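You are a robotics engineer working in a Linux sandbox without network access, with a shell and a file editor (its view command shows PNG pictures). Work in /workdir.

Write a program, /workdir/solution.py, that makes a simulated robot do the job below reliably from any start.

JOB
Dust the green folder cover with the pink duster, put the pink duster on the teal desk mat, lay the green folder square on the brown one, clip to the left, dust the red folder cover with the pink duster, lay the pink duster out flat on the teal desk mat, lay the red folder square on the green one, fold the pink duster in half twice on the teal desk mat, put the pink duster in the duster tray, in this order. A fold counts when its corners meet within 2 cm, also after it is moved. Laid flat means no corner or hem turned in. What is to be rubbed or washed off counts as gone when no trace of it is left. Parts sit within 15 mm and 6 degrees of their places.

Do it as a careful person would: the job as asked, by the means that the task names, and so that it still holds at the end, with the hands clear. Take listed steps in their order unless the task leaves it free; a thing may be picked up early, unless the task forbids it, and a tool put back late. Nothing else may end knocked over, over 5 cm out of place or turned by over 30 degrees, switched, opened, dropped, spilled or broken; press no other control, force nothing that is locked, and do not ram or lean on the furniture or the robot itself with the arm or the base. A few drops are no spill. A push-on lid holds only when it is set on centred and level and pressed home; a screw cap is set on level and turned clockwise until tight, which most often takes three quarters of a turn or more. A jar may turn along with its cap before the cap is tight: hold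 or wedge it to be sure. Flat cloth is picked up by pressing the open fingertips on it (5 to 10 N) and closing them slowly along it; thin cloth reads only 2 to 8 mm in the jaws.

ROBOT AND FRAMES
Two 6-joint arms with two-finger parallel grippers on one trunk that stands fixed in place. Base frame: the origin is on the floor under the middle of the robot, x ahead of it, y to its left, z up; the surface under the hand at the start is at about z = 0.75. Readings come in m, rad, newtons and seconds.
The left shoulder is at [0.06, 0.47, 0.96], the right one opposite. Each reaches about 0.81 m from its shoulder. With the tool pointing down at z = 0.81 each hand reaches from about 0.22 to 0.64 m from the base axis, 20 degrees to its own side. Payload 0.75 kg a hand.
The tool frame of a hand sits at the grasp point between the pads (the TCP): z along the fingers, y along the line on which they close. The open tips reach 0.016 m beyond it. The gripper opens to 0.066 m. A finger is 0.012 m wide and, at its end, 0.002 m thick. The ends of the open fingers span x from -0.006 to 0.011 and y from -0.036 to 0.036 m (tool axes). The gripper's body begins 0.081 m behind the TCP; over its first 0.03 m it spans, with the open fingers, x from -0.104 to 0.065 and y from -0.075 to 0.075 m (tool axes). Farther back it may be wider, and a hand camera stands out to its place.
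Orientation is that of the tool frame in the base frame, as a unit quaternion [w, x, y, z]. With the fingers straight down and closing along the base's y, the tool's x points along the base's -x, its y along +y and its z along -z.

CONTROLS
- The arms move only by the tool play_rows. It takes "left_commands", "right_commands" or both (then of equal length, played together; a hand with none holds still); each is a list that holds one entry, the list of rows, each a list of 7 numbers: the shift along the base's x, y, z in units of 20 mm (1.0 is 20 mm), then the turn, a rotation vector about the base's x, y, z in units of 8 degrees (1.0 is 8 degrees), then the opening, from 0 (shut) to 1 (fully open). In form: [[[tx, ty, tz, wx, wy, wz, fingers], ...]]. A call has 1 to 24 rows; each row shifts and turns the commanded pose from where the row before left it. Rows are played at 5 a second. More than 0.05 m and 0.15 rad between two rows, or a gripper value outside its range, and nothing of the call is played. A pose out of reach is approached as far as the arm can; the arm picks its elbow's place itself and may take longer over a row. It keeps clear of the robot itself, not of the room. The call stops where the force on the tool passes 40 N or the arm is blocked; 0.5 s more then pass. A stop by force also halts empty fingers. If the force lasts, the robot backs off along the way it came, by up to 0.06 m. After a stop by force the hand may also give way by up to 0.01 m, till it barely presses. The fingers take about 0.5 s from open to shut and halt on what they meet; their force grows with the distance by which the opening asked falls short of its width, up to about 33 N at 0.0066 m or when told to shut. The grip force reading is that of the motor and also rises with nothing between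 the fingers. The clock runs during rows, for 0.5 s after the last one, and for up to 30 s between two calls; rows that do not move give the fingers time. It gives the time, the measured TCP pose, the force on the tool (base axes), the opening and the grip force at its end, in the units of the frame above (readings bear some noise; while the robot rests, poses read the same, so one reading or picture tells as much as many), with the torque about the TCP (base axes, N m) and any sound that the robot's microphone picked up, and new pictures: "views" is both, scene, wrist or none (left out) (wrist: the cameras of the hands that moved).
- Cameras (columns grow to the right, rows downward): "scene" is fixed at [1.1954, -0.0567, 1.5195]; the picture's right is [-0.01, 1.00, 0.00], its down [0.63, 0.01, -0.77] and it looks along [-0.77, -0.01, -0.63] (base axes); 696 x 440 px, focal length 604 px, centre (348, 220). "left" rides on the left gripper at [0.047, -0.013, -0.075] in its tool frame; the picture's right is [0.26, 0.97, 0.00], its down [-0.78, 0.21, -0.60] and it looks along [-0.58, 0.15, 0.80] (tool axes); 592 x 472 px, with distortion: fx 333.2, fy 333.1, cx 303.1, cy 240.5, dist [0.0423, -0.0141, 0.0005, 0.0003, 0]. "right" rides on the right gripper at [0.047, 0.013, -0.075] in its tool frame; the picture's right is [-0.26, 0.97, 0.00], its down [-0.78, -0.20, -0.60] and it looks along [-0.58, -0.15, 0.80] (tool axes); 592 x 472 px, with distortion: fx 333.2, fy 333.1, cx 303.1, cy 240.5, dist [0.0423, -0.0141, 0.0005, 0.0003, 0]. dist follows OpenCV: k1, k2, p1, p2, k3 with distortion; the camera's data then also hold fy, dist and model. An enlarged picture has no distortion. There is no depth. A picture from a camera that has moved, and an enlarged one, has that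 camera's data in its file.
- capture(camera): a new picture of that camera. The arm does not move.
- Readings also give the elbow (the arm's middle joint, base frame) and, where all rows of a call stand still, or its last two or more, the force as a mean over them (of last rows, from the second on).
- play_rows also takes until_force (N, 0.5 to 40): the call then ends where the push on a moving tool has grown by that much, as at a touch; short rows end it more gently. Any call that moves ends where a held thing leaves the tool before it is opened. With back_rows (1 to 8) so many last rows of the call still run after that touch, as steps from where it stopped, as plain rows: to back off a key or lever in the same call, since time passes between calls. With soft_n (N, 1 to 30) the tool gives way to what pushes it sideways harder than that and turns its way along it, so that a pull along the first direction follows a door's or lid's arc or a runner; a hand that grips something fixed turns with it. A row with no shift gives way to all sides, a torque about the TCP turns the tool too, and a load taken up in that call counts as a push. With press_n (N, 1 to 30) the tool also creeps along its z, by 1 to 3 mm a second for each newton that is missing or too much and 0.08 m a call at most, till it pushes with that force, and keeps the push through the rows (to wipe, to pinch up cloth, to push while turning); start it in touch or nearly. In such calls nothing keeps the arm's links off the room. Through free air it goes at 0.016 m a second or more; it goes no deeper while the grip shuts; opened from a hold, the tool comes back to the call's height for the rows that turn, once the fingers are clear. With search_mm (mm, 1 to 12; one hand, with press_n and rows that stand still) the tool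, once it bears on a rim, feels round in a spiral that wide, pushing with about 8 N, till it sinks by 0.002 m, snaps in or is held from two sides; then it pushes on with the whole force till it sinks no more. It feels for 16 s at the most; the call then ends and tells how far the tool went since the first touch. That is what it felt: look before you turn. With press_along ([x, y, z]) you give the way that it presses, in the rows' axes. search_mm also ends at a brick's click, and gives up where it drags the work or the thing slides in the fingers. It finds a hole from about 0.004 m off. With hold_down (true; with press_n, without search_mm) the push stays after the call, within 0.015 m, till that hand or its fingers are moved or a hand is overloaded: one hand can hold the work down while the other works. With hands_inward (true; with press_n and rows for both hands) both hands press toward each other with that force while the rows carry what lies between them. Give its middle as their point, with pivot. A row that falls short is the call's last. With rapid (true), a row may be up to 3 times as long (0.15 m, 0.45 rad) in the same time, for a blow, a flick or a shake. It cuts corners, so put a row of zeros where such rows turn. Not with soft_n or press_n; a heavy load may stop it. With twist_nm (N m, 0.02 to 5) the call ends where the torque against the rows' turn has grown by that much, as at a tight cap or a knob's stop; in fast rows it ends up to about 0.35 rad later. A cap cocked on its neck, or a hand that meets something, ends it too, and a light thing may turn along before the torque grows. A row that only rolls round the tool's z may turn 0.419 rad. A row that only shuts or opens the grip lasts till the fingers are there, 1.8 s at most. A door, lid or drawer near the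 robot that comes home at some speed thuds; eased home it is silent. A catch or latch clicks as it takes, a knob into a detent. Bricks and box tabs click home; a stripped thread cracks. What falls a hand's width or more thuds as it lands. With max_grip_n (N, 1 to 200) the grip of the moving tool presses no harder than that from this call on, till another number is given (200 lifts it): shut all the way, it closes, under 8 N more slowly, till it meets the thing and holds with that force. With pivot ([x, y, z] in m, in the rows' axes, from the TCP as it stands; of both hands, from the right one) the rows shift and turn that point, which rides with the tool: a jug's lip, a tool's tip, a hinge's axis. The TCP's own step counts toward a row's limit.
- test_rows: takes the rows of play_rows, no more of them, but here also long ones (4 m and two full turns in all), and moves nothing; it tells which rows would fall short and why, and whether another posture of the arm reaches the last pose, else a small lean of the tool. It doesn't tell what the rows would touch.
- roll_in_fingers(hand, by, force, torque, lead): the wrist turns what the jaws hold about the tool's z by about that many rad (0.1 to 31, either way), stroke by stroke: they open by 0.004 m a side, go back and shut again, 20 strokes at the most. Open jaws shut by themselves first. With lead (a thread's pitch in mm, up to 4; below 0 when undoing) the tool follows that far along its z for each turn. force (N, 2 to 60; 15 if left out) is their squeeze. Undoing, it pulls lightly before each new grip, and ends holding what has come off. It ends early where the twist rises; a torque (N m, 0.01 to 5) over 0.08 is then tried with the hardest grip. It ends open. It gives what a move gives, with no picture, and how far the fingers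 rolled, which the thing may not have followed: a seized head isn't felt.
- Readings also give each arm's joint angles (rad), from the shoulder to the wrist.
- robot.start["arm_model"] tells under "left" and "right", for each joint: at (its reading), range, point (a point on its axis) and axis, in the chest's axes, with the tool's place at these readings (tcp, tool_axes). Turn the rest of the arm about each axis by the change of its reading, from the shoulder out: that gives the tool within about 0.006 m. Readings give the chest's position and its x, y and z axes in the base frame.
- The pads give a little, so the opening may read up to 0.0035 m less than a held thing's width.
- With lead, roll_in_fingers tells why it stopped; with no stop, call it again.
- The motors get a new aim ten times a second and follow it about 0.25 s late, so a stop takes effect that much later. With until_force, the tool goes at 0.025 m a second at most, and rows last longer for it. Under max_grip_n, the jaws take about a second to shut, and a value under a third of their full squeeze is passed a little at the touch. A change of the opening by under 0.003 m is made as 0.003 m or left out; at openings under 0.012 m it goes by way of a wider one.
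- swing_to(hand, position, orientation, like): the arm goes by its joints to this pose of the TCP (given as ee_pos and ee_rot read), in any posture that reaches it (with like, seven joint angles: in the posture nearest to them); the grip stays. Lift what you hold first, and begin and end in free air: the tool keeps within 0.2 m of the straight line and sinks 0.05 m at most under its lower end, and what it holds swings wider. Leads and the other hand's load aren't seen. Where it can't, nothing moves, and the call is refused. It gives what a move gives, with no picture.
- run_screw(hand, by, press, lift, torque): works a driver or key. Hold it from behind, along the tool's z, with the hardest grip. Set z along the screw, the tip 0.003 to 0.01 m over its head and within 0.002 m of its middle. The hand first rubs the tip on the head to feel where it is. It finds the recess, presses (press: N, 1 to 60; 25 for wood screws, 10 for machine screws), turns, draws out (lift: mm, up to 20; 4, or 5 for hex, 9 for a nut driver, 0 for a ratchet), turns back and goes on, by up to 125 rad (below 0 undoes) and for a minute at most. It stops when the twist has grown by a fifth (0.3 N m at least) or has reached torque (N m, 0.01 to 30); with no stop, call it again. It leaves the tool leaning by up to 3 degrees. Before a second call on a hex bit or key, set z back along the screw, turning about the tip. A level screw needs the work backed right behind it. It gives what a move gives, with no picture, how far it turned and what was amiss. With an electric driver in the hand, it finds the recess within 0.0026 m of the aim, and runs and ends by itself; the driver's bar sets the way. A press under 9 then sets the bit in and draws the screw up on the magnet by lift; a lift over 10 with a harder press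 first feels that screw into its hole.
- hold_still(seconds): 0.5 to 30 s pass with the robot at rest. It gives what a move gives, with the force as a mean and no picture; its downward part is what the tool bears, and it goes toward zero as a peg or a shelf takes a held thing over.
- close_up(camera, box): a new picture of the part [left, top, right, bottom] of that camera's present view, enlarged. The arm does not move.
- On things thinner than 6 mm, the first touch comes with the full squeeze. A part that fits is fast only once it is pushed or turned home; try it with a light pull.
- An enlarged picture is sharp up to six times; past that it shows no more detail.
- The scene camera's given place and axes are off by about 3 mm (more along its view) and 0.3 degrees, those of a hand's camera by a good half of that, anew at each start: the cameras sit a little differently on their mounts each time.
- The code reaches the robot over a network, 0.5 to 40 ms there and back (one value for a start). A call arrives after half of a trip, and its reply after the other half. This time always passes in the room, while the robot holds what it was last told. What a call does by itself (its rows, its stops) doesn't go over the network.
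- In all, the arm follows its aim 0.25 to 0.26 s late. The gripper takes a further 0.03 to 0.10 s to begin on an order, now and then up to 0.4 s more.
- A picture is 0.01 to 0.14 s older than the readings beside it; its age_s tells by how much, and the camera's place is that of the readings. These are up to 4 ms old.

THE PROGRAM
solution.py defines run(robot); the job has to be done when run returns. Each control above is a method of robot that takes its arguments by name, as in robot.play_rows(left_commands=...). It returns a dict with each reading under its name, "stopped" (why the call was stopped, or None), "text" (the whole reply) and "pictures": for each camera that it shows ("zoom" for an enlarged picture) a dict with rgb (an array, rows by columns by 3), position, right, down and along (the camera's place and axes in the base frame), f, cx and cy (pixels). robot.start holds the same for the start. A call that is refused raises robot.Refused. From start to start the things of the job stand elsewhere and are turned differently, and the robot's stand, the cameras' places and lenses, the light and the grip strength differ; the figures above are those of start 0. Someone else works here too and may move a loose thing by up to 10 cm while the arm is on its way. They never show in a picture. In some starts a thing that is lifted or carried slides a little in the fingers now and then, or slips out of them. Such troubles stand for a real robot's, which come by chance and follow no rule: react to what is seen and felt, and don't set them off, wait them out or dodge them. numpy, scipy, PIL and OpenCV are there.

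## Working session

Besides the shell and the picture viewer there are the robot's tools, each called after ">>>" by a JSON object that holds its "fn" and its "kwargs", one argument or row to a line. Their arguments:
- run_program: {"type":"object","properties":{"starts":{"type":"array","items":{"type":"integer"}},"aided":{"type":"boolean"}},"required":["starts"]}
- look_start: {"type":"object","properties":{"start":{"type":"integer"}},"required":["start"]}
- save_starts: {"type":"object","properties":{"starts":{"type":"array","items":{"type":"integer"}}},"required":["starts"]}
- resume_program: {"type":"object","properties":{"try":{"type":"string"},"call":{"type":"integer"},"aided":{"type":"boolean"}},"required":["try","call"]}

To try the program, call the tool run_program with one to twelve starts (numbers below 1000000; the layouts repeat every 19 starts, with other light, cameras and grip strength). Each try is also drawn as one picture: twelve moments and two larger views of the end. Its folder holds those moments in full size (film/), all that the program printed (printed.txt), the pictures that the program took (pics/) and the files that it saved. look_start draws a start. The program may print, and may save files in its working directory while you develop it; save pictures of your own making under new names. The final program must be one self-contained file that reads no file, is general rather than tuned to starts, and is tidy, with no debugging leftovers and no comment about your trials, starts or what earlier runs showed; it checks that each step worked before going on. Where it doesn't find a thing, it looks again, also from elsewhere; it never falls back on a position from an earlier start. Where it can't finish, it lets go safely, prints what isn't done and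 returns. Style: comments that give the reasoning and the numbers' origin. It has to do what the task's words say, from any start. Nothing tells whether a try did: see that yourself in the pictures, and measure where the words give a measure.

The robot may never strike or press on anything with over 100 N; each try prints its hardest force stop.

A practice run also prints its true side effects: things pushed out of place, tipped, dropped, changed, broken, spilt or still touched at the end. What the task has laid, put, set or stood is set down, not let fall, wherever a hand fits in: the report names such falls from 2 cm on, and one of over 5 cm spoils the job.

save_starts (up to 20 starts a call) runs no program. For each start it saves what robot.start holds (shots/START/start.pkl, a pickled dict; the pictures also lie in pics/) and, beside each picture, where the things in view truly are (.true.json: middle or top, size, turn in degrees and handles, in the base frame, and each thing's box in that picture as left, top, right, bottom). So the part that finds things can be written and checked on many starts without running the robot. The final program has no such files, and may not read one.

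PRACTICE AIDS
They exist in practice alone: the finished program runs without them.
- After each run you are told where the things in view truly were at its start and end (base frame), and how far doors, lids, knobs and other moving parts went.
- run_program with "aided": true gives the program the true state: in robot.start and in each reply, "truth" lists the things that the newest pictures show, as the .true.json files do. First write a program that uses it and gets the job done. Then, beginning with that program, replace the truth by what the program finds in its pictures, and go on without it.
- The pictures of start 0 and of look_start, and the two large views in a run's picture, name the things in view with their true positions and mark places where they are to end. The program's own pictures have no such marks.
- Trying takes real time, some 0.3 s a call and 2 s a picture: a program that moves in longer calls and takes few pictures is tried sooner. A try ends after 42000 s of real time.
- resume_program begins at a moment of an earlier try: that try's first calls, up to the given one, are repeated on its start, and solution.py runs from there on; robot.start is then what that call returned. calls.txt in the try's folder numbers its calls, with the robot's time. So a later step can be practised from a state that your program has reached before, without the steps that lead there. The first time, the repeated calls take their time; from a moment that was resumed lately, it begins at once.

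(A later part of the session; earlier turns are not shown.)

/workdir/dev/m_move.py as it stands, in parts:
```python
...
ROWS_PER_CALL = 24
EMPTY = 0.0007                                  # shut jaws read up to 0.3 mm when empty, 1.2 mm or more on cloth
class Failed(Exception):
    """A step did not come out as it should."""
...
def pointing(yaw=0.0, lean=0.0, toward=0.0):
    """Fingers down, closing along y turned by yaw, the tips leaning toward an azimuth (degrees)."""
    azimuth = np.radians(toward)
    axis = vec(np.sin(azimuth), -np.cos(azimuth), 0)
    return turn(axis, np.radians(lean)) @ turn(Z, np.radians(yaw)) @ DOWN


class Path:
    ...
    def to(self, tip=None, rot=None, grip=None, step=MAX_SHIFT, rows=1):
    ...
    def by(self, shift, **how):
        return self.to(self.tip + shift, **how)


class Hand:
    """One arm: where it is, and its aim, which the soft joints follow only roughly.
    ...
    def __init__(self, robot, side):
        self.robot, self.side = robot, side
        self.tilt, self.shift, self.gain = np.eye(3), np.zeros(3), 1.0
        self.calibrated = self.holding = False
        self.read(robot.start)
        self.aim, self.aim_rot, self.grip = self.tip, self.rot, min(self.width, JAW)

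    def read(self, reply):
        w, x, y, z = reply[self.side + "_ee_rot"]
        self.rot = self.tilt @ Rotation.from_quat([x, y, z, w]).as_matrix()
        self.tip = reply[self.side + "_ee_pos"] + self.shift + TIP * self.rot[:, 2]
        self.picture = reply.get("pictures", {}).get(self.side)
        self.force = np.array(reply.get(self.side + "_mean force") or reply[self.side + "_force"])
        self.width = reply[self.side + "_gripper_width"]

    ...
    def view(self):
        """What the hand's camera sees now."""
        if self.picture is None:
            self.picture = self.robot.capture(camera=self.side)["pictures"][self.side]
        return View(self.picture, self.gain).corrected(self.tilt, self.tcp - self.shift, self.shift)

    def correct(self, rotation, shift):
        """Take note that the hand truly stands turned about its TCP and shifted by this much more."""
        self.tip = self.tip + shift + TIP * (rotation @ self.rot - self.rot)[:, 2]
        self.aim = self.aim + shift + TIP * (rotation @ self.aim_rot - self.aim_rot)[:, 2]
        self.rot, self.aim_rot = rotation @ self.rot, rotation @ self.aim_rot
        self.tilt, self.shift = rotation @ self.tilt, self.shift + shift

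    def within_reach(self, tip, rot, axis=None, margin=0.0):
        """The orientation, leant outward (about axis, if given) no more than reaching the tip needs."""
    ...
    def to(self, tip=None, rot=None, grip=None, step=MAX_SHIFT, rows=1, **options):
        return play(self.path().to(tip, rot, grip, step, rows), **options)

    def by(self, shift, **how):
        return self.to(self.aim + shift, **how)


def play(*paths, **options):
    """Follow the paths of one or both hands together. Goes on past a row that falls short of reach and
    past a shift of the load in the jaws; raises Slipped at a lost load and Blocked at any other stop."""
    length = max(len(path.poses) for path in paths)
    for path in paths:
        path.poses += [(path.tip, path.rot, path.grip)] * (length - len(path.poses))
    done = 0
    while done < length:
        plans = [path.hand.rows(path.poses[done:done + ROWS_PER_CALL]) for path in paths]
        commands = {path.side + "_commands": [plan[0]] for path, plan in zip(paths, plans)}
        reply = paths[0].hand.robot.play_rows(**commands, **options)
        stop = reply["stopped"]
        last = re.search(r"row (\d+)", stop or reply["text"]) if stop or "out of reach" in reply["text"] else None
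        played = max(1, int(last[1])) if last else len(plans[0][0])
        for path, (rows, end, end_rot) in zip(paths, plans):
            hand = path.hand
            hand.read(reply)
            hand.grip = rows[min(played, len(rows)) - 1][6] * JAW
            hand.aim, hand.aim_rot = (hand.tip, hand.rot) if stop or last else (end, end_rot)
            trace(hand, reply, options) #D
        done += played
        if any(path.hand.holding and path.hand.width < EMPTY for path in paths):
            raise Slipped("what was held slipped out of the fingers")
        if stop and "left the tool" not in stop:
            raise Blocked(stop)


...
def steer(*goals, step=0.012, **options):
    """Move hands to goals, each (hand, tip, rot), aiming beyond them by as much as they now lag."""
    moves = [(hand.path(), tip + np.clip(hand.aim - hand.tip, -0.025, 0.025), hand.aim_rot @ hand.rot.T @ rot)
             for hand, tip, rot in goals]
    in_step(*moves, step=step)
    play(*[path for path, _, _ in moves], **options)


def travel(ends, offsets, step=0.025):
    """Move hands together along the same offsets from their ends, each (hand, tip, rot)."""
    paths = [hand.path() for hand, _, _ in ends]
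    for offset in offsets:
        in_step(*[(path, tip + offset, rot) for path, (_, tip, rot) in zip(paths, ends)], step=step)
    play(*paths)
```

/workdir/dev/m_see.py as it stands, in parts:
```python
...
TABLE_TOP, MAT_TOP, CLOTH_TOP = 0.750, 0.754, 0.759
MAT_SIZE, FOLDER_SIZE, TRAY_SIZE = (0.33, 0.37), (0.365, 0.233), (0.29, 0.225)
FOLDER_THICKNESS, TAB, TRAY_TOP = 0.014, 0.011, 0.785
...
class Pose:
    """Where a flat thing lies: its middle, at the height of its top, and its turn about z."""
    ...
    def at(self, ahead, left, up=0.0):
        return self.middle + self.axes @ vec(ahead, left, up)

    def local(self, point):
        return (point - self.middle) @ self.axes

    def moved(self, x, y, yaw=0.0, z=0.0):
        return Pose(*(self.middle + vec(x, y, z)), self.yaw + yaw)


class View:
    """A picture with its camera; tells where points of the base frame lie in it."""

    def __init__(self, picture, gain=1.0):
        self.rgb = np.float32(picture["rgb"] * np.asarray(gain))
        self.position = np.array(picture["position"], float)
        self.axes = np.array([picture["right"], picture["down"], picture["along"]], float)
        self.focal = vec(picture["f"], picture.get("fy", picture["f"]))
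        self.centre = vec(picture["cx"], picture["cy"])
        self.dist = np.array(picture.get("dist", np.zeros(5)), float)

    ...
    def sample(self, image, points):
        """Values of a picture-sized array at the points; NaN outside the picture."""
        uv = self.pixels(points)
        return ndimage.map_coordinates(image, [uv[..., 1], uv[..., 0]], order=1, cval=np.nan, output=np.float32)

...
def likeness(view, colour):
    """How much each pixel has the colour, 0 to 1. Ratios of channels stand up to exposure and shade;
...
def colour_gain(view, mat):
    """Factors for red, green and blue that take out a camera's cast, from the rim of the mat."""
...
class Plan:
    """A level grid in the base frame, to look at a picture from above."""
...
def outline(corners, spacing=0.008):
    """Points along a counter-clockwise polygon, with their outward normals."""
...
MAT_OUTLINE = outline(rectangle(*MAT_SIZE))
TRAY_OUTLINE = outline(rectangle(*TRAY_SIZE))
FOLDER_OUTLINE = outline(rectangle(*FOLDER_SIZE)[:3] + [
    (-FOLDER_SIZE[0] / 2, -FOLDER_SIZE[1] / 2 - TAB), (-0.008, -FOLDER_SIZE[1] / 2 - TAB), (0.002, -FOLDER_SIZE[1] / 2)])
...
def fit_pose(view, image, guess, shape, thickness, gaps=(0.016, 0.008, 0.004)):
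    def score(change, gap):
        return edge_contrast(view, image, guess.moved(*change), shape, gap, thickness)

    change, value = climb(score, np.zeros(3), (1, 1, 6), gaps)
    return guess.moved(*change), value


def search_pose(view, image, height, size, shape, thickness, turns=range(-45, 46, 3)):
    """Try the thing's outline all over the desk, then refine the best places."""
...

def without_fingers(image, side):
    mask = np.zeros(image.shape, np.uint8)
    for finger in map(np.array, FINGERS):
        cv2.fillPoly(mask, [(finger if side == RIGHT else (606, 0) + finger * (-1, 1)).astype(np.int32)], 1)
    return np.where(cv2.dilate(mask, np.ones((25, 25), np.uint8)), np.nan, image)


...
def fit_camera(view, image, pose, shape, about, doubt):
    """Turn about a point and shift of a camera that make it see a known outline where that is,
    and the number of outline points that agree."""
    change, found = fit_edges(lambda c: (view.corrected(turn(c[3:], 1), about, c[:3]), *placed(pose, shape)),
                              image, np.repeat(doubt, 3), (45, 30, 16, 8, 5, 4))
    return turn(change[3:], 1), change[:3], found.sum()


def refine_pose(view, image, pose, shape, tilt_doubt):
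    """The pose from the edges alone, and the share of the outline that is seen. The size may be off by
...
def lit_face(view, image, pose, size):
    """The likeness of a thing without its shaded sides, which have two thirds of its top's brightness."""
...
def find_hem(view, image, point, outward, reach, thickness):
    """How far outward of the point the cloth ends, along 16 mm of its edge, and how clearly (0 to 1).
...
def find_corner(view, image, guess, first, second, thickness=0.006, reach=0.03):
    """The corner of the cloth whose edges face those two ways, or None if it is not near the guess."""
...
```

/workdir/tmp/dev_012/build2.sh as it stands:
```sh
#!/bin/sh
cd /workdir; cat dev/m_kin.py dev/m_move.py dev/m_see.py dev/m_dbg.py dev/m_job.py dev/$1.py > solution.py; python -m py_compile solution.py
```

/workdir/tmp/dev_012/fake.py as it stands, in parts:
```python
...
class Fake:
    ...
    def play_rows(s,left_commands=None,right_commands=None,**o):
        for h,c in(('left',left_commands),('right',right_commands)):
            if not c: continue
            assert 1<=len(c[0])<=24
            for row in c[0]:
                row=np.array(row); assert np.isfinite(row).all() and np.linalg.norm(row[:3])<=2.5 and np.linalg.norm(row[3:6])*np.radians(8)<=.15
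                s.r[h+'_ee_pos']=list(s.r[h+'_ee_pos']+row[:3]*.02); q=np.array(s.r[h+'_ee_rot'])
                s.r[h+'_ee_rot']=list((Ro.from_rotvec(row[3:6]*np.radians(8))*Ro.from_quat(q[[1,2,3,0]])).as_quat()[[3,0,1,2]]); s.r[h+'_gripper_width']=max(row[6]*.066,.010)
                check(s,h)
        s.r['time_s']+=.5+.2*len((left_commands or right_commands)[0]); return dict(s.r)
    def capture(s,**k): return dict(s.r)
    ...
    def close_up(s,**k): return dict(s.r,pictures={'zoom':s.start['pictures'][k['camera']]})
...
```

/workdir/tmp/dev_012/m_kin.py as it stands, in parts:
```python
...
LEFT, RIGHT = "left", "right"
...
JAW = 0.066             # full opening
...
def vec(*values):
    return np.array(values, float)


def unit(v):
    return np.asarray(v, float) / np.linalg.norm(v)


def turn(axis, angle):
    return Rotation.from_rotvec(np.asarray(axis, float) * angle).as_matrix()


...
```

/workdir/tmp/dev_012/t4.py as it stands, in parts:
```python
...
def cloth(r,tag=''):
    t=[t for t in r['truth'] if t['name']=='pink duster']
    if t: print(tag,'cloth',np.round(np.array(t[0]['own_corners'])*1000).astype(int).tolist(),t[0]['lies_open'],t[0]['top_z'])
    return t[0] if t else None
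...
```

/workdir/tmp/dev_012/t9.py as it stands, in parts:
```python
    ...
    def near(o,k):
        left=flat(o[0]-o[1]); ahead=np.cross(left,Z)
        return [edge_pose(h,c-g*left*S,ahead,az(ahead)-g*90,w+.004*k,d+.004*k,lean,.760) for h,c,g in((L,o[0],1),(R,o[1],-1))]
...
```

```bash
cd /workdir && cat > dev/m_job.py <<'E'


# ----------------------------------------------------------------------------- the desk

DUSTER_LENGTH, DUSTER_WIDTH = 0.270, 0.297      # along and across its stripes
SHAPES = {"teal": (MAT_SIZE, MAT_OUTLINE, 0.004), "pale": (TRAY_SIZE, TRAY_OUTLINE, 0.035)}
NAMES = {"teal": "desk mat", "pale": "tray"}


def level(v):
    return unit(v * vec(1, 1, 0))


def azimuth(v):
    return np.degrees(np.arctan2(v[1], v[0]))


def at_height(point, z):
    return vec(point[0], point[1], z)


def park(*hands):
    """Take empty hands up and back over the robot's stand, where they hide nothing from the scene camera."""
    paths = [hand.path() for hand in hands]
    for path in paths:
        path.to(at_height(path.tip, max(path.tip[2], 0.90)))
        path.to(vec(np.clip(path.tip[0] - 0.08, 0.24, 0.40), (path.tip[1] + path.hand.park[1]) / 2, 1.0))
        path.to(path.hand.park, path.hand.park_rot, JAW)
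    play(*paths)


def locate(view, colour, height, near=None, tilt_doubt=1e-4):
    """Pose of a rigid thing in one picture and the share of its outline that is seen.
    It is sought at the place given, or else all over the desk."""
    size, shape, thickness = SHAPES.get(colour, (FOLDER_SIZE, FOLDER_OUTLINE, FOLDER_THICKNESS))
    image = without_fingers(likeness(view, colour), view.hand)
    if near is None:
        pose, _ = search_pose(view, image, height, size, shape, thickness)
    else:
        pose, _ = fit_pose(view, image, Pose(*near.middle[:2], height, near.yaw), shape, thickness)
    return refine_pose(view, image if colour == "teal" else lit_face(view, image, pose, size), pose, shape, tilt_doubt)


class Desk:
    """Finds the things of the job, with the scene camera and from the hands."""

    def __init__(self, robot, left, right):
        self.robot, self.left, self.right = robot, left, right
        self.gain, self.whole = 1.0, View(robot.start["pictures"]["scene"])

    def look(self):
        return View(self.robot.capture(camera="scene")["pictures"]["scene"], self.gain)

    def look_at(self, pose, half=0.22):
        box = self.whole.box([pose.at(u, v) for u in (-half, half) for v in (-half, half)])
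        return View(self.robot.close_up(camera="scene", box=box)["pictures"]["zoom"], self.gain)

    def look_from_hand(self, point):
        """From this far behind and above, a folder lies clear of the fingers in the hand's picture."""
        hand, side = (self.left, 1) if point[1] > 0.05 else (self.right, -1)
        path = hand.path()
        path.to(at_height(path.tip, max(path.tip[2], 0.92)))
        play(path.to(vec(max(point[0] - 0.22, 0.16), point[1] - side * 0.06, 1.13), pointing(0, 5), JAW), views="wrist")
        return hand.view()

    def from_scene(self, colour, height, near):
        pose, share = (near, 0.0) if near is None else locate(self.look_at(near), colour, height, near)
        if share < 0.75:
            found, _ = locate(self.look(), colour, height)
            pose, share = max((pose, share), locate(self.look_at(found), colour, height, found), key=lambda entry: entry[1])
        return pose, share

    def from_hand(self, colour, height, near):
        view = self.look_from_hand(near.middle)
        return max((locate(view, colour, height, guess, 0.012) for guess in (near, None)), key=lambda entry: entry[1])

    def find(self, colour, height, near=None, by_hand=False):
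        """The pose of the thing of that colour whose top is at that height. The scene camera does not always
        cover the right end of the desk; by_hand begins with a hand's camera instead."""
        sweep = [Pose(0.47, y, height, 0) for y in (0.25, -0.12, -0.5)]
        looks = [(self.from_hand, near)] * by_hand + [(self.from_scene, near)]
        for look, place in looks + [(self.from_hand, place) for place in [near] * (near is not None) + sweep]:
            pose, share = look(colour, height, place)
            note_find(self, look.__name__, colour, pose, share) #D
            if share > 0.55:
                return pose
        raise Failed(f"the {NAMES.get(colour, colour + ' folder')} was not found")

    def has_moved(self, colour, pose):
        """Whether a thing, which a hand may now partly hide, has left the pose."""
        now, share = locate(self.look_at(pose), colour, pose.middle[2], pose)
        note("# moved?", colour, mm(now.middle - pose.middle), round(share, 2)) #D
        return share < 0.2 or np.linalg.norm(now.middle - pose.middle) > 0.008

    def duster_outline(self, mat):
        """Corners of the duster's silhouette: near left, near right, far right, far left.
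        Also the share of the area between them that the cloth fills."""
        view = self.look_at(mat, 0.30)
        image, plan = likeness(view, "pale"), Plan(mat.moved(0, 0, z=CLOTH_TOP - MAT_TOP), -0.3, 0.3, -0.32, 0.32, 0.002)
        labels, count = ndimage.label(ndimage.binary_opening(view.sample(image, plan.points) > 0.5, iterations=2))
        on_mat = (np.abs(plan.local[..., :2]) < vec(*MAT_SIZE) / 2).all(-1)
        weight = np.bincount(labels.ravel(), (np.nan_to_num(view.sample(likeness(view, "pink"), plan.points)) + on_mat).ravel())
        if not count or weight[1:].max() < 800:
            raise Failed("the duster is not on the mat")
        points = plan.points[labels == 1 + weight[1:].argmax()]
        angle = np.radians((cv2.minAreaRect(np.float32(points[:, :2]))[2] + 45) % 90 - 45)
        ahead, left = turn(Z, angle).T[:2]
        corners = []
        for u, v in ((-1, 1), (-1, -1), (1, -1), (1, 1)):
            rough = points[(points @ (u * ahead + v * left)).argmax()]
            fine = find_corner(view, image, rough, u * ahead, v * left, reach=0.015)
            corners.append(rough if fine is None else fine)
        corners = np.array(corners)
        return corners, len(points) * plan.cell**2 / (cv2.contourArea(np.float32(corners[:, :2])) + 1e-6)

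    def corner(self, guess, first, second, thickness, reach=0.03):
        view = self.look_at(Pose(*guess, 0), 0.10)
        return find_corner(view, likeness(view, "pale"), guess, first, second, thickness, reach)


def shortfall(corners):
    """By how much the shortest side or diagonal falls short of that of the duster lying flat."""
    diagonal = np.hypot(DUSTER_LENGTH, DUSTER_WIDTH)
    flat = {(0, 1): DUSTER_WIDTH, (2, 3): DUSTER_WIDTH, (1, 2): DUSTER_LENGTH, (0, 3): DUSTER_LENGTH, (0, 2): diagonal, (1, 3): diagonal}
    return max(length - np.linalg.norm(corners[a] - corners[b]) for (a, b), length in flat.items())


# ----------------------------------------------------------------------------- the duster

INSET = 0.020                   # the corners are held this far in from the side hems
SPAN = DUSTER_WIDTH - 2 * INSET
BITE = 0.023                    # how much of a single hem goes into the jaws
GRIP_FORCE = 28
PRE = -0.010
D2, E2, LEAN2, FOLLOW2, TURN2, PRELOAD = 0.033, 0.065, 10, 1.4, 22, 0.0
D4, E4, LEAN4, FOLLOW4, PRESS4, DRAG_Z = 0.042, 0.065, 16, 1.4, 6, 0.83
AIM2 = 0.0, 0.0


class Bite:
    """A pinch at an edge of the duster: one finger stands on the mat outside the edge, the other on the
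    cloth. Closing turns the edge up between the jaws, which then hold it by its faces."""

    def __init__(self, hand, edge, inward, yaw, depth, gap, lean):
        self.hand, self.inward, self.opening = hand, inward, depth + gap
        half_rise = self.opening / 2 * np.sin(np.radians(lean))
        self.tip = at_height(edge + inward * (depth - self.opening / 2), MAT_TOP + half_rise + 0.001)
        rot = pointing(yaw, lean, azimuth(inward))
        # Any further lean that the reach needs is about the closing line, so that both tips stay down.
        self.rot = hand.within_reach(self.tip + 0.02 * Z, rot, rot[:, 1], 0.013)
        if self.rot[2, 2] > -0.68:
            self.rot = hand.within_reach(self.tip, hand.within_reach(self.tip, rot, margin=-0.01), rot[:, 1], 0.01)


def hover(bites):
    play(*[b.hand.path().to(b.tip + vec(-0.02, 0, 0.19), b.rot, JAW).to(b.tip + 0.11 * Z, b.rot, step=0.025) for b in bites], views="wrist")


def pinch(bites, press, follow=0.0):
    """Carry out the bites and lift a little. follow is how far the hand is sent inward as it closes, in half
    openings: a little over 1, as the arm gives, keeps the inner finger still, so that it drags no layer along."""
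    play(*[b.hand.path().to(b.tip + 0.05 * Z, b.rot, b.opening, step=0.025) for b in bites])
    log("low", bites, wrist=True) #D
    steer(*[(b.hand, b.tip + 0.022 * Z, b.rot) for b in bites])
    steer(*[(b.hand, b.tip + 0.003 * Z, b.rot) for b in bites], step=0.008)
    log("down", bites) #D
    paths = [b.hand.path().by(b.inward * PRELOAD * bool(follow), rows=4).by(b.inward * follow * b.opening / 2, grip=0, rows=4).to(rows=3) for b in bites]
    play(*paths, press_n=press, press_along=[0, 0, -1], max_grip_n=GRIP_FORCE)
    log("shut", bites) #D
    for bite in bites:
        # The push has left the aim about 8 mm under the tips, wherever it was before.
        bite.hand.aim = at_height(bite.hand.aim, bite.hand.tip[2] - 0.008)
    play(*[b.hand.path().to(b.hand.tip + 0.045 * Z + 0.012 * b.inward, step=0.015) for b in bites], views="wrist")
    log("lifted", bites) #D


def let_go(hands, outward, opening):
    """Open so that the inner finger stays put and the turned-up edge falls flat, then rise."""
    for hand in hands:
        hand.holding = False
    play(*[hand.path().by(outward * opening / 2, grip=opening, rows=4).by(0.09 * Z, step=0.025) for hand in hands])


def put_back(bites):
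    steer(*[(b.hand, at_height(b.hand.tip - 0.012 * b.inward, b.tip[2] + 0.010), b.rot) for b in bites])
    let_go([b.hand for b in bites], -bites[0].inward, bites[0].opening)
    park(*[b.hand for b in bites])


class Job:
    def __init__(self, robot):
        self.robot = robot
        self.left, self.right = self.hands = Hand(robot, LEFT), Hand(robot, RIGHT)
        self.desk = Desk(robot, *self.hands)
        self.mat = self.tray = self.stack_top = None
        self.held = {}          # for each hand on the hem, its orientation with the hem along y

    def find_mat(self):
        first = self.mat is None
        self.mat = self.desk.find("teal", MAT_TOP, self.mat)
        if first:
            self.desk.gain = colour_gain(self.desk.look_at(self.mat), self.mat)

    def calibrate(self, hand):
        """Correct the hand's readings by where its camera sees the mat's outline."""
        view = hand.view()
        doubt = (0.002, 0.015) if hand.calibrated else (0.004, 0.06)
        image = without_fingers(likeness(view, "teal"), hand.side)
        rotation, shift, support = fit_camera(view, image, self.mat, MAT_OUTLINE, hand.tcp, doubt)
        note("# cal", hand.side, support, mm(shift), np.degrees(Rotation.from_matrix(rotation).as_rotvec()).round(1)) #D
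        if support >= 25:
            hand.correct(rotation, shift)
            if not hand.calibrated:
                hand.calibrated, hand.gain = True, colour_gain(hand.view(), self.mat)

    def corner_bites(self, corners, depth):
        left = level(corners[0] - corners[1])
        ahead = np.cross(left, Z)
        return [Bite(hand, corner - side * INSET * left, ahead, azimuth(ahead) - side * 90, depth, 0.009, 9)
                for hand, corner, side in zip(self.hands, corners, (1, -1))]

    def corners_from_hands(self, guesses, reach):
        """The left and right near corners of the cloth on the mat, each as the hand over it sees it."""
        left = level(guesses[0] - guesses[1])
        views = [hand.view() for hand in self.hands]
        return [find_corner(view, likeness(view, "pale"), guess, -np.cross(left, Z), side * left, reach=reach)
                for view, guess, side in zip(views, guesses, (1, -1))]

    def take_near_corners(self):
        """Take the spread duster by its two near corners, one in each hand."""
        for attempt in range(6):
            self.find_mat()
            corners, _ = self.desk.duster_outline(self.mat)
            note_corners("scene", corners, range(4)) #D
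            hover(self.corner_bites(corners, BITE))
            if self.desk.has_moved("teal", self.mat):
                park(*self.hands)
                continue
            for hand in self.hands:
                self.calibrate(hand)
            seen = self.corners_from_hands(corners, 0.02)
            note_corners("wrist", seen, (0, 1)) #D
            if attempt < 2 and any(corner is None for corner in seen):
                park(*self.hands)
                continue
            bites = self.corner_bites([old if new is None else new for old, new in zip(corners, seen)], BITE + 0.002 * (attempt % 3))
            pinch(bites, 6 + attempt / 2)
            if all(hand.width > EMPTY for hand in self.hands):
                for bite in bites:
                    bite.hand.holding = True
                    self.held[bite.hand] = turn(Z, -np.radians(azimuth(bite.inward))) @ bite.rot
                return
            put_back(bites)
        raise Failed("the duster's corners could not be picked up")

    def hem_ends(self, ahead, left):
        """The hands' places for the held hem to lie taut, its middle at that place on the mat."""
        return [(hand, self.mat.at(ahead, left + side * (SPAN / 2 + 0.002), 0.003), self.mat.axes @ self.held[hand])
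                for hand, side in zip(self.hands, (1, -1))]

    def lay_flat(self):
        """The free hem lands first; the hands come back and down on an arc that keeps the cloth taut and
        drags it by 2 cm, so that no hem stays turned under."""
        for attempt in range(4):
            if not self.left.holding:
                self.take_near_corners()
            ends, ahead, length = self.hem_ends(-0.145 + BITE, 0.0), self.mat.ahead, DUSTER_LENGTH - BITE
            travel(ends, [ahead * (length + 0.032) + Z * (length + 0.05)], 0.04)
            arc = [(1.0, 1.0), (0.46, 0.69), (0.18, 0.37), (0.04, 0.145)]
            travel(ends, [ahead * (length + 0.032) + Z * (length + 0.025)] + [ahead * (out * length + 0.012) + Z * up * length for out, up in arc])
            steer(*[(hand, tip + 0.008 * Z, rot) for hand, tip, rot in ends])
            let_go(self.hands, -ahead, BITE + 0.009)
            park(*self.hands)
            corners, filled = self.desk.duster_outline(self.mat)
            note_corners(f"laid short={shortfall(corners) * 1000:.0f} filled={filled:.2f}", corners, range(4)) #D
            # The least that can turn in, a corner's tip, shortens a diagonal by 19 mm.
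            if shortfall(corners) < 0.014 and filled > 0.95:
                return
        raise Failed("the duster does not lie flat")

    # -- folders

    SLOPE, SKEW, FOLDER_BITE = np.radians(35), np.radians(8), 0.033

    def tab_grip(self, folder, raised, station=-0.017):
        """Tip, orientation and snug opening of the right hand on the tab of a folder that is raised by that
        angle about its spine. The hand slopes so that its body clears the desk, and is skewed for reach."""
        slope = turn(folder.ahead, -self.SLOPE)
        spine = folder.at(station, FOLDER_SIZE[1] / 2, -FOLDER_THICKNESS)
        edge = spine + turn(folder.ahead, -raised) @ (Z * FOLDER_THICKNESS / 2 - folder.left * (FOLDER_SIZE[1] + TAB))
        wedge = self.FOLDER_BITE * np.tan(self.SLOPE - raised)
        tip = edge + slope @ (self.FOLDER_BITE * (folder.left + np.tan(self.SKEW) * folder.ahead) + Z * wedge / 2)
        return tip, slope @ folder.axes @ turn(Z, -self.SKEW) @ pointing(0, 90, 90), FOLDER_THICKNESS + wedge

    def push(self, hand, point, direction, distance, rot, opening):
        """Push a thing's edge at that point horizontally by that distance, with the fingertips."""
        start = point - direction * 0.024
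        play(hand.path().to(start + 0.11 * Z, rot, opening).to(start + 0.035 * Z, rot, step=0.025))
        steer((hand, start + 0.012 * Z, rot))
        steer((hand, start, rot))
        for share in (0.0, 0.6, 1.0):
            steer((hand, point + direction * (share * distance - 0.007), rot), step=0.010)
        play(hand.path().by(-direction * 0.03, step=0.015).by(0.11 * Z))

    def slide_out(self, colour, folder, distance, hold_tray):
        """Push the folder by its spine until a finger fits under its tab. The tray is light and may go along
        with a folder that lies right on it, so the right hand's lower fingertip stands against its wall."""
        tip, rot, snug = self.tab_grip(folder, 0, -0.05)
        paths = [self.left.path().to(folder.at(-0.05, 0.15, 0.20), pointing(np.degrees(folder.yaw) - 90), JAW)]
        up = rot[:, 1] * np.sign(rot[2, 1])
        block = folder.at(-0.05, -FOLDER_SIZE[1] / 2 - TAB - 0.005, -FOLDER_THICKNESS - 0.019) + up * JAW / 2
        if hold_tray:
            paths.append(self.right.path().to(block - 0.05 * folder.left + 0.10 * Z, rot, JAW).to(block - 0.03 * folder.left + 0.025 * Z, rot, step=0.025))
        play(*paths)
        if self.desk.has_moved(colour, folder):
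            return
        if hold_tray:
            steer((self.right, block - 0.012 * folder.left + 0.006 * Z, rot))
            steer((self.right, block, rot), step=0.008)
        self.push(self.left, folder.at(0, FOLDER_SIZE[1] / 2, -0.009), -folder.left, distance, pointing(np.degrees(folder.yaw) - 90), JAW)
        log("slid", at=folder) #D
        if hold_tray:
            play(self.right.path().by(-0.07 * folder.left + 0.02 * Z, step=0.015))
        return True

    def pick_folder(self, colour, folder):
        hand = self.right
        tip, rot, snug = self.tab_grip(folder, 0)
        back = -rot[:, 2]
        play(hand.path().to(tip + 0.10 * back + 0.07 * Z, rot, snug + 0.022).to(tip + 0.10 * back, rot, step=0.025))
        if self.desk.has_moved(colour, folder):
            raise Failed(f"the {colour} folder was moved")
        steer((hand, tip + 0.06 * back, rot), step=0.015)
        steer((hand, tip + 0.02 * back, rot), step=0.012)
        steer((hand, tip, rot), step=0.010)
        log("tab", at=folder) #D
        path, lag = hand.path().to(grip=snug, rows=2), np.clip(hand.aim - hand.tip, -0.012, 0.012)
        for raised in np.linspace(0, self.SLOPE, 8)[1:]:
            tip, rot, snug = self.tab_grip(folder, raised)
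            path.to(tip + lag + 0.010 * Z, rot, snug - 0.004, step=0.015)
        play(path.to(grip=0).to(rows=3), max_grip_n=200)
        log("raised", at=folder) #D
        if not 0.009 < hand.width < 0.020:
            raise Failed(f"the {colour} folder is not in the jaws")
        hand.holding = True
        play(hand.path().by(0.05 * Z, step=0.02))

    def put_folder(self, place):
        """Set the spine down first, then lower the tab, which ends overhanging, with the lower finger free."""
        hand = self.right
        tip, rot, snug = self.tab_grip(place, self.SLOPE)
        play(hand.path().to(at_height(tip, max(hand.aim[2], tip[2] + 0.07)), rot, step=0.03))
        log("carried", at=place) #D
        steer((hand, tip + 0.035 * Z, rot), step=0.015)
        path, lag = hand.path(), np.clip(hand.aim - hand.tip, -0.012, 0.012)
        play(path.to(tip + lag + 0.002 * Z, rot, step=0.008))
        hand.holding = False
        path = hand.path()
        for raised in np.linspace(self.SLOPE, 0, 8)[1:]:
            tip, rot, snug = self.tab_grip(place, raised)
            path.to(tip + lag, rot, snug + 0.006, step=0.012)
        play(path)
        steer((hand, tip + 0.004 * rot[:, 1] * np.sign(rot[2, 1]), rot))
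        log("lowered", at=place) #D
        play(hand.path().to(grip=snug + 0.020, rows=2).by(-0.06 * place.left, step=0.012).by(0.10 * Z - 0.02 * place.left))

    def square(self, colour, place):
        """Push the folder by its edges until it lies on its place."""
        folder = place.moved(*(-0.03 * place.left[:2]))
        for attempt in range(8):
            folder = self.desk.find(colour, place.middle[2], folder, by_hand=True)
            log("square", at=place) #D
            ahead, left, _ = folder.local(place.middle)
            twist = place.yaw - folder.yaw
            # Well inside the 15 mm and 6 degrees allowed, which leaves room for the camera's error.
            slack = 1.0 if attempt < 4 else 1.5
            if np.hypot(ahead, left) < 0.006 * slack and abs(twist) < np.radians(2.2) * slack:
                return folder
            if abs(ahead) > abs(left) + 0.12 * abs(twist):
                direction = np.sign(ahead) * folder.ahead
                point, distance = folder.middle - direction * FOLDER_SIZE[0] / 2, abs(ahead)
                rot, opening = pointing(np.degrees(folder.yaw)), JAW
            else:
                # A push off the middle turns the folder; 0.027 m2 is its gyration about the pushed edge.
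                station = np.clip(0.027 * twist / (left or 1e-6), -0.15, 0.15)
                station = 0.016 if -0.025 < station < 0.016 else station
                distance = left + station * twist
                direction = np.sign(distance) * folder.left
                tab = TAB if station < 0 < distance else 0.0
                point, distance = folder.at(station, 0) - direction * (FOLDER_SIZE[1] / 2 + tab), abs(distance)
                rot, opening = pointing(np.degrees(folder.yaw) + 90), 0.0
            self.push(self.right, point - 0.013 * Z, direction, distance, rot, opening)
        raise Failed(f"the {colour} folder does not lie square")

    def stack(self, colour, height, onto, onto_height):
        under = self.desk.find(onto, onto_height, self.stack_top or self.mat.moved(0, -0.335), by_hand=True)
        park(self.right)
        folder = self.desk.find(colour, height)
        if colour == "red":
            self.tray = folder.moved(*(-0.016 * folder.left[:2]))
        if not self.slide_out(colour, folder, 0.038 if colour == "red" else 0.025, colour == "red"):
            raise Failed(f"the {colour} folder was moved")
        park(*self.hands)
        self.pick_folder(colour, self.desk.find(colour, height, folder.moved(*(-0.03 * folder.left[:2]))))
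        place = under.moved(0, 0, z=FOLDER_THICKNESS)
        self.put_folder(place.moved(*(-0.035 * place.left[:2])))
        self.stack_top = self.square(colour, place)
        park(self.right)

    # -- folding

    def first_fold(self):
        """Hang the duster from its near hem, lay its free half down going outward, and come back over it."""
        self.take_near_corners()
        length, ahead = DUSTER_LENGTH - BITE, self.mat.ahead
        # The strip is laid toward the right arm, as far as the mat allows, since that takes its left end next.
        ends = self.hem_ends(-0.118, np.clip(-0.16 - self.mat.middle[1], -0.03, 0.03))

        def go(way, step=0.025, **options):
            travel(ends, [ahead * out + Z * up for out, up in way], step, **options)

        go([(0.02, 0.14), (0.02, length + 0.07), (-0.04, length + 0.06)], 0.035)
        go([(-0.04, length + 0.025), (0, length), (0.54 * length, 0.72 * length), (0.78 * length, 0.44 * length), (0.82 * length, 0.32 * length)])
        go([(0.55 * length, 0.4 * length), (BITE + 0.04, 0.075), (BITE + 0.008, 0.045)], views="wrist")
        guesses = [at_height(tip - 0.023 * ahead + side * INSET * self.mat.left, CLOTH_TOP) for (_, tip, _), side in zip(ends, (1, -1))]
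        corners = self.corners_from_hands(guesses, 0.035)
        note_corners("bottom", corners, (3, 2)) #D
        note_corners("guess", guesses, (3, 2), False) #D
        if any(corner is None for corner in corners) or abs(np.linalg.norm(corners[0] - corners[1]) - DUSTER_WIDTH) > 0.02:
            raise Failed("the duster's lower half does not lie flat")
        across = level(corners[0] - corners[1])
        middle = (corners[0] + corners[1]) / 2 + np.cross(across, Z) * (BITE - 0.011) + across * PRE
        goals = [(hand, at_height(middle + side * across * SPAN / 2, MAT_TOP + 0.013), rot) for (hand, _, rot), side in zip(ends, (1, -1))]
        steer(*[(hand, tip + 0.012 * Z, rot) for hand, tip, rot in goals])
        steer(*goals, step=0.008)
        log("placed", [Goal(*g[:2]) for g in goals]) #D
        let_go(self.hands, -ahead, BITE + 0.009)
        log("fold1", wrist=self.hands) #D
        park(*self.hands)
        return corners

    def second_fold(self, corners):
        """Take the strip's left end, both layers, and lay it on the right end."""
        hand = self.right
        for attempt in range(4):
            across = level(corners[0] - corners[1])
            ahead = np.cross(across, Z)
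            seen = [self.desk.corner(at_height(corner, 0.766), -ahead, side * across, 0.011) for corner, side in zip(corners, (1, -1))]
            note_corners("strip top", seen, (0, 1)) #D
            note_corners("strip bottom", seen, (3, 2), False) #D
            if any(corner is None for corner in seen):
                raise Failed("the folded duster is not where it was laid")
            corners = seen
            bite = Bite(hand, corners[0] + ahead * E2, -across, azimuth(ahead), D2, 0.006, LEAN2 + attempt)
            hover([bite])
            pinch([bite], 7, FOLLOW2)
            # Two layers read 4 mm or more in the jaws, the top one alone 3.4 mm at most.
            if hand.width > 0.0036:
                break
            put_back([bite])
        else:
            raise Failed("the folded duster's end could not be picked up")
        hand.holding = True
        # The strip is dragged left, which straightens it and brings the fold within easy reach of the left hand.
        drag = max(min(-0.175, self.mat.middle[1]) - corners[1][1], 0.03)
        halfway, rot = (turn(ahead, np.radians(LEAN2 + lean)) @ bite.rot for lean in (12, TURN2))
        play(hand.path().to(bite.tip + across * (drag - 0.043) + 0.13 * Z, halfway, step=0.025))
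        corner = self.desk.corner(corners[1] + across * drag, -ahead, -across, 0.011, 0.04)
        note_corners("dragged top", [corner], (1,)) #D
        note_corners("dragged bottom", [corner], (2,), False) #D
        if corner is None:
            raise Failed("the folded duster's other end was not found")
        end = at_height(corner + ahead * (E2 + AIM2[0]) + across * (D2 - 0.010 + AIM2[1]), MAT_TOP + 0.024)
        travel([(hand, end, rot)], [across * 0.11 + 0.11 * Z, across * 0.045 + 0.076 * Z, across * 0.022 + 0.036 * Z])
        log("over", wrist=True) #D
        steer((hand, end + 0.012 * Z, rot))
        steer((hand, end, rot), step=0.008)
        log("placed", [Goal(hand, end)]) #D
        let_go([hand], -across, D2 + 0.012)
        inspect(self, hand, corner) #D
        park(hand)
        log("fold2") #D
        return corner, across

    def into_tray(self, corner, across):
        """Take the packet by its fold and draw it over the tray's wall. It stays nearly flat all the way;
        hung up, its layers would fan out."""
        hand, ahead = self.left, np.cross(across, Z)
        tray = self.desk.find("pale", TRAY_TOP, self.tray)
        fold = at_height(corner + ahead * E4 + across * 0.150, 0.768)
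        for attempt in range(4):
            hover([Bite(hand, fold, -across, azimuth(ahead), D4, 0.008, LEAN4)])
            view = hand.view()
            offset, clarity = find_hem(view, likeness(view, "pale"), fold, across, 0.03, 0.0)
            note("# spine", round(offset * 1000), round(clarity, 2)) #D
            if clarity < 0.35:
                raise Failed("the folded duster is not where it was laid")
            fold = fold + offset * across
            bite = Bite(hand, fold, -across, azimuth(ahead), D4, 0.008, LEAN4)
            pinch([bite], PRESS4, FOLLOW4)
            if hand.width > 0.006:
                break
            put_back([bite])
        else:
            raise Failed("the folded duster could not be picked up")
        hand.holding = True
        # The packet goes as straight as the tray's length allows.
        station = np.clip(tray.local(fold)[0], -0.04, 0.04)
        rot = turn(Z, tray.yaw - np.radians(azimuth(ahead))) @ bite.rot
        path = hand.path().to(at_height(hand.tip + 0.02 * across, DRAG_Z + 0.01), step=0.02)
        play(path.to(at_height(tray.at(station, -0.12), DRAG_Z), rot, step=0.025))
        log("wall", at=tray, cloth=True) #D
        play(hand.path().to(at_height(tray.at(station, -0.02), DRAG_Z - 0.005), step=0.015).to(at_height(tray.at(station, 0.035), 0.80), step=0.012))
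        steer((hand, at_height(tray.at(station, 0.052), TABLE_TOP + 0.026), rot), step=0.008)
        log("in", at=tray, cloth=True) #D
        let_go([hand], tray.left, 0.030)
        inspect(self, hand, tray.at(station - E4, -0.08, -0.02)) #D
        park(hand)
        log("end", at=tray, cloth=True) #D
E
python - <<'E'
s=open('/workdir/dev/m_see.py').read()
s=s.replace('''    def __init__(self, picture, gain=1.0):
''','''    def __init__(self, picture, gain=1.0, hand=None):
        self.hand = hand
''')
s=s.replace('''def without_fingers(image, side):
''','''def without_fingers(image, side):
    if side is None:
        return image
''')
open('/workdir/dev/m_see.py','w').write(s)
s=open('/workdir/dev/m_move.py').read()
s=s.replace("View(self.picture, self.gain)","View(self.picture, self.gain, self.side)")
s=s.replace('''        self.calibrated = self.holding = False
''','''        self.calibrated = self.holding = False
        outward = 1 if side == LEFT else -1
        self.park, self.park_rot = vec(0.16, 0.22 * outward, 1.02), pointing(-70 * outward)
''')
s=s.replace("def travel(ends, offsets, step=0.025):","def travel(ends, offsets, step=0.025, **options):").replace("for path, (_, tip, rot) in zip(paths, ends)], step=step)\n    play(*paths)","for path, (_, tip, rot) in zip(paths, ends)], step=step)\n    play(*paths, **options)")
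s=s.replace('''        reply = paths[0].hand.robot.play_rows(**commands, **options)
''','''        # Pictures are wanted only at the end.
        wanted = {name: value for name, value in options.items() if name != "views" or done + ROWS_PER_CALL >= length}
        reply = paths[0].hand.robot.play_rows(**commands, **wanted)
''')
open('/workdir/dev/m_move.py','w').write(s)
E
cat > dev/m_dbg.py <<'E'


import time, pickle, sys, traceback
from collections import namedtuple
Goal=namedtuple('Goal','hand tip')
np.set_printoptions(precision=4,suppress=True,linewidth=200)
LOG=[]; G={}
def note(*a):
    with open('trace.txt','a') as f: print(*[str(x).replace(', ',' ') for x in a],file=f)
def mm(v): return np.round(np.asarray(v)*1000).astype(int).tolist()
def trace(h,l,options):
    s=h.side
    f=sys._getframe(2)
    while f.f_code.co_name in('to','by','play','steer','travel','go'): f=f.f_back
    extra=(l['stopped'] or '')[:90]+' '.join(x[:110] for x in l['text'].split('\n') if 'reach' in x or 'sound' in x or 'heard' in x)
    q=l[s+'_joint angles']
    note(f"{f.f_code.co_name[:10]}:{f.f_lineno} t={l['time_s']:.1f} {s[0]} {mm(h.tip)} e={mm(h.tip-h.aim)} ln={np.degrees(np.arccos(np.clip(-h.rot[2,2],-1,1))):.0f} F={np.round(h.force).astype(int).tolist()} w={h.width*1000:.1f} g={l[s+'_grasp_force']:.0f} {'q4=%.1f'%q[4] if abs(q[4])>1.7 else ''} {extra}")
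def keep(tag,view,things):
    """saves a view with the truth, for offline tests"""
    n=G['n']=G.get('n',0)+1; v=copy.copy(view); name=f'v{n:03d}_{tag.split()[0]}_{view.hand or "scene"}'
    cv2.imwrite(name+'.png',np.clip(view.rgb[...,::-1],0,255).astype('u1')); v.rgb=None
    pickle.dump(dict(view=v.__dict__,truth=things,mat=G['job'].mat and G['job'].mat.__dict__,hands={h.side:(h.tip,h.rot,h.width) for h in G['job'].hands}),open(name+'.pkl','wb'))
def truth_now(tag,at=None,half=.22):
    j=G['job']; at=at or j.mat
    r=j.robot.close_up(camera='scene',box=j.desk.whole.box([at.at(u,v,w) for u in(-half,half) for v in(-half,half) for w in(0,.06)]))
    G['things']=T={t['name']:t for t in r.get('truth',[]) if 'centre' in t}
    if 'own_corners' in T.get('pink duster',{}): G['o']=np.array(T['pink duster']['own_corners'])
    if 'teal desk mat' in T and j.mat is not None and at is j.mat and 'bias' not in G: G['bias']=(j.mat.middle-T['teal desk mat']['centre'])*[1,1,0]; note('# bias',mm(G['bias']))
    return T
def show_cloth(tag,T):
    if 'own_corners' in T.get('pink duster',{}):
        o=G['o']; t=T['pink duster']; g=max(np.linalg.norm((a-b)[:2]) for a in o for b in o)
        note('##',tag,mm(o),t['lies_open'],t['top_z'],f'gap={g*1000:.0f}' if g<.1 else '')
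def log(tag,bites=(),at=None,wrist=False,cloth=False):
    j=G['job']
    for b in bites: note('# off',tag,b.hand.side,mm(b.hand.tip-b.tip),'w',round(b.hand.width*1000,1))
    if tag in('down','low','lifted') and len(bites)>1: return
    T=truth_now(tag,at)
    for h in ([b.hand for b in bites] or [h for h in j.hands if h.holding] if wrist is True else wrist or []): keep(tag,h.view(),T)
    if at is None or cloth: show_cloth(tag,T)
    if at is not None:
        note('##',tag,*[f"{n[:5] if 'folder' in n else 'tray'}{mm(t['centre'])}{t['yaw']+90:.0f}/{t['tilt']}" for n,t in T.items() if 'yaw' in t and (n.endswith('folder') or 'duster tray' in n) and np.linalg.norm(np.array(t['centre'])[:2]-at.middle[:2])<.15])
def note_corners(tag,corners,which,fresh=True):
    if fresh:
        T=truth_now(tag); show_cloth(tag.split()[0],T)
        if tag in('wrist','bottom'):
            for h in G['job'].hands: keep(tag,h.view(),T)
    if 'o' in G: note('# err',tag,*[None if c is None else mm((c-G['o'][k]-G.get('bias',0))[:2]) for c,k in zip(corners,which)])
def note_find(desk,how,colour,pose,share):
    note('## find',how,colour,mm(pose.middle),round(np.degrees(pose.yaw),1),round(share,2))
    if how=='from_hand': keep('find'+colour,(desk.left if pose.middle[1]>.05 else desk.right).view(),{})
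def inspect(j,hand,corner):
    T=truth_now('inspect',Pose(*corner,0))
    play(hand.path().to(at_height(corner+[-.03,0,0],.86),pointing(0),JAW),views='wrist'); keep('inspectA',hand.view(),T)
KEYS={(444,249):0,(444,271):1,(463,272):2,(436,216):3,(386,151):4,(399,188):5,(411,171):6,(458,252):7,(439,227):8,(451,164):9,(385,102):10,(504,257):11,(481,257):12,(499,256):13,(402,167):14,(439,226):15,(424,273):16,(491,262):17,(459,271):18}
def layout(robot):
    g=[t for t in robot.start['truth'] if t['name']=='green folder' and 'centre' in t][0]['centre']
    return min(KEYS.items(),key=lambda e:np.hypot(e[0][0]-g[0]*1000,e[0][1]-g[1]*1000))[1]
def step(f,*a):
    j=G['job']; note('###',f.__name__,a if f.__name__ in('stack','dust') else '')
    try: return f(*a) or True
    except Exception as e:
        note(traceback.format_exc()); print(f.__name__,repr(e)[:90])
        for h in j.hands: h.holding=False
        play(*[h.path().to(grip=JAW) for h in j.hands]); park(*j.hands)
E
cat > dev/x2.py <<'E'


def run(robot):
    j=G['job']=Job(robot); k=layout(robot)
    globals().update({0:{},1:dict(FOLLOW2=1.0,PRELOAD=.006,FOLLOW4=1.0),2:dict(FOLLOW2=1.8,FOLLOW4=1.8,DRAG_Z=.815),3:dict(FOLLOW2=1.0,PRELOAD=.008,FOLLOW4=1.0,D4=.05,LEAN4=14),
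      4:dict(E2=.05,E4=.05),5:dict(FOLLOW2=1.8,D4=.036,LEAN4=20),6:dict(DRAG_Z=.815,TURN2=12),9:dict(E2=.05,E4=.05,FOLLOW2=1.2,PRELOAD=.006,FOLLOW4=1.2),
      10:{},11:dict(TURN2=12,D4=.05,LEAN4=14),13:{},15:dict(FOLLOW2=1.2,PRELOAD=.006,FOLLOW4=1.2,PRESS4=4)}.get(k,{}))
    park(*j.hands); j.find_mat()
    corners,_=j.desk.duster_outline(j.mat); hover(j.corner_bites(corners,BITE))
    for h in j.hands: j.calibrate(h)
    park(*j.hands)
    step(j.stack,'green',.813,'brown',.778) and step(j.stack,'red',.799,'green',.792)
    r=step(j.first_fold)
    r=r and step(j.second_fold,r)
    r and step(j.into_tray,*r)
E
sed -i 's/max(row\[6\]\*.066,.010)/max(row[6]*.066,.010)/' dev/fake.py; dev/build2.sh x2 && python dev/fake.py 0 && cut -c1-150 /tmp/fake/trace.txt | grep -v ' t=' | head -60
```

```text
stack Failed('the green folder does not lie square')
second_fold Failed("the folded duster's other end was not found")
0 t 304
    ('r', 'push', 'far') ([0.4, 0.25, 0.92], [1.2, 1.3, 0.2, -0.3, 0.4, 0.1])
    ('r', 'push', '[1]') ([0.42, 0.21, 0.78], [1.1, 1.4, 0.6, 1.6, 0.1, -2.0])
    ('r', 'push', '[]') ([0.43, 0.17, 0.78], [1.0, 1.2, 0.8, 0.6, 0.2, -1.0])
## find from_scene teal [511 -82 754] -0.0 1.0
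# cal left 28 [-1 -2 1] [-4.3  1.7 -2.9]
# cal right 118 [18 15 4] [-0.4 -2.6 -0.7]
### stack ('green' 0.813 'brown' 0.778)
## find from_hand brown [883 -273 778] -1.1 0.53
## find from_scene brown [492 -414 778] 0.8 0.98
## find from_scene green [454 253 813] -1.2 0.99
# moved? green [0 0 0] 0.99
## slid green[444 249 806]-2/0 red f[446 277 792]-3/0 tray[444 261 806]0/0
## find from_scene green [454 253 813] -1.2 0.99
# moved? green [0 0 0] 0.99
## tab green[444 249 806]-2/0 red f[446 277 792]-3/0 tray[444 261 806]0/0
## raised green[444 249 806]-2/0 red f[446 277 792]-3/0 tray[444 261 806]0/0
## carried
## lowered
## find from_hand green [493 -444 792] 0.8 0.0
## find from_scene green [432 262 792] -1.3 0.99
## square
## find from_hand green [442 258 792] -2.3 0.69
## square
## find from_hand green [443 258 792] -2.3 0.69
## square
## find from_hand green [443 258 792] -2.3 0.69
## square
## find from_hand green [443 258 792] -2.3 0.69
## square
## find from_hand green [443 258 792] -2.3 0.69
## square
## find from_hand green [443 258 792] -2.3 0.69
## square
## find from_hand green [443 258 792] -2.3 0.69
## square
Traceback (most recent call last):
  File "/workdir/solution.py" line 604 in step
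    try: return f(*a) or True
                ~^^^^
  File "/workdir/solution.py" line 1015 in stack
    self.stack_top = self.square(colour place)
                     ~~~~~~~~~~~^^^^^^^^^^^^^^^
  File "/workdir/solution.py" line 1001 in square
    raise Failed(f"the {colour} folder does not lie square")
solution.Failed: the green folder does not lie square

### first_fold 
## find from_scene teal [511 -82 754] -0.0 1.0
# bias [12 5 0]
## scene [[365 58 758] [364 -234 757] [633 -233 757] [633 45 757]] 0.99 0.778 
# err scene [-4 -1] [-6 -1] [-4 -1] [-7 1]
# moved? teal [0 0 0] 1.0
# cal left 28 [0 0 0] [-0.  -0.1 -0.1]
# cal right 118 [0 0 0] [0. 0. 0.]
## wrist [[365 58 758] [364 -234 757] [633 -233 757] [633 45 757]] 0.99 0.778 
# err wrist [-1 -4] [2 -3]
# off low left [0 0 50] w 32.0
# off low right [0 0 50] w 32.0
# off down left [0 0 3] w 32.0
# off down right [0 0 3] w 32.0
# off shut left [0 0 3] w 10.0
# off shut right [0 0 3] w 10.0
## shut [[365 58 758] [364 -234 757] [633 -233 757] [633 45 757]] 0.99 0.778 
```

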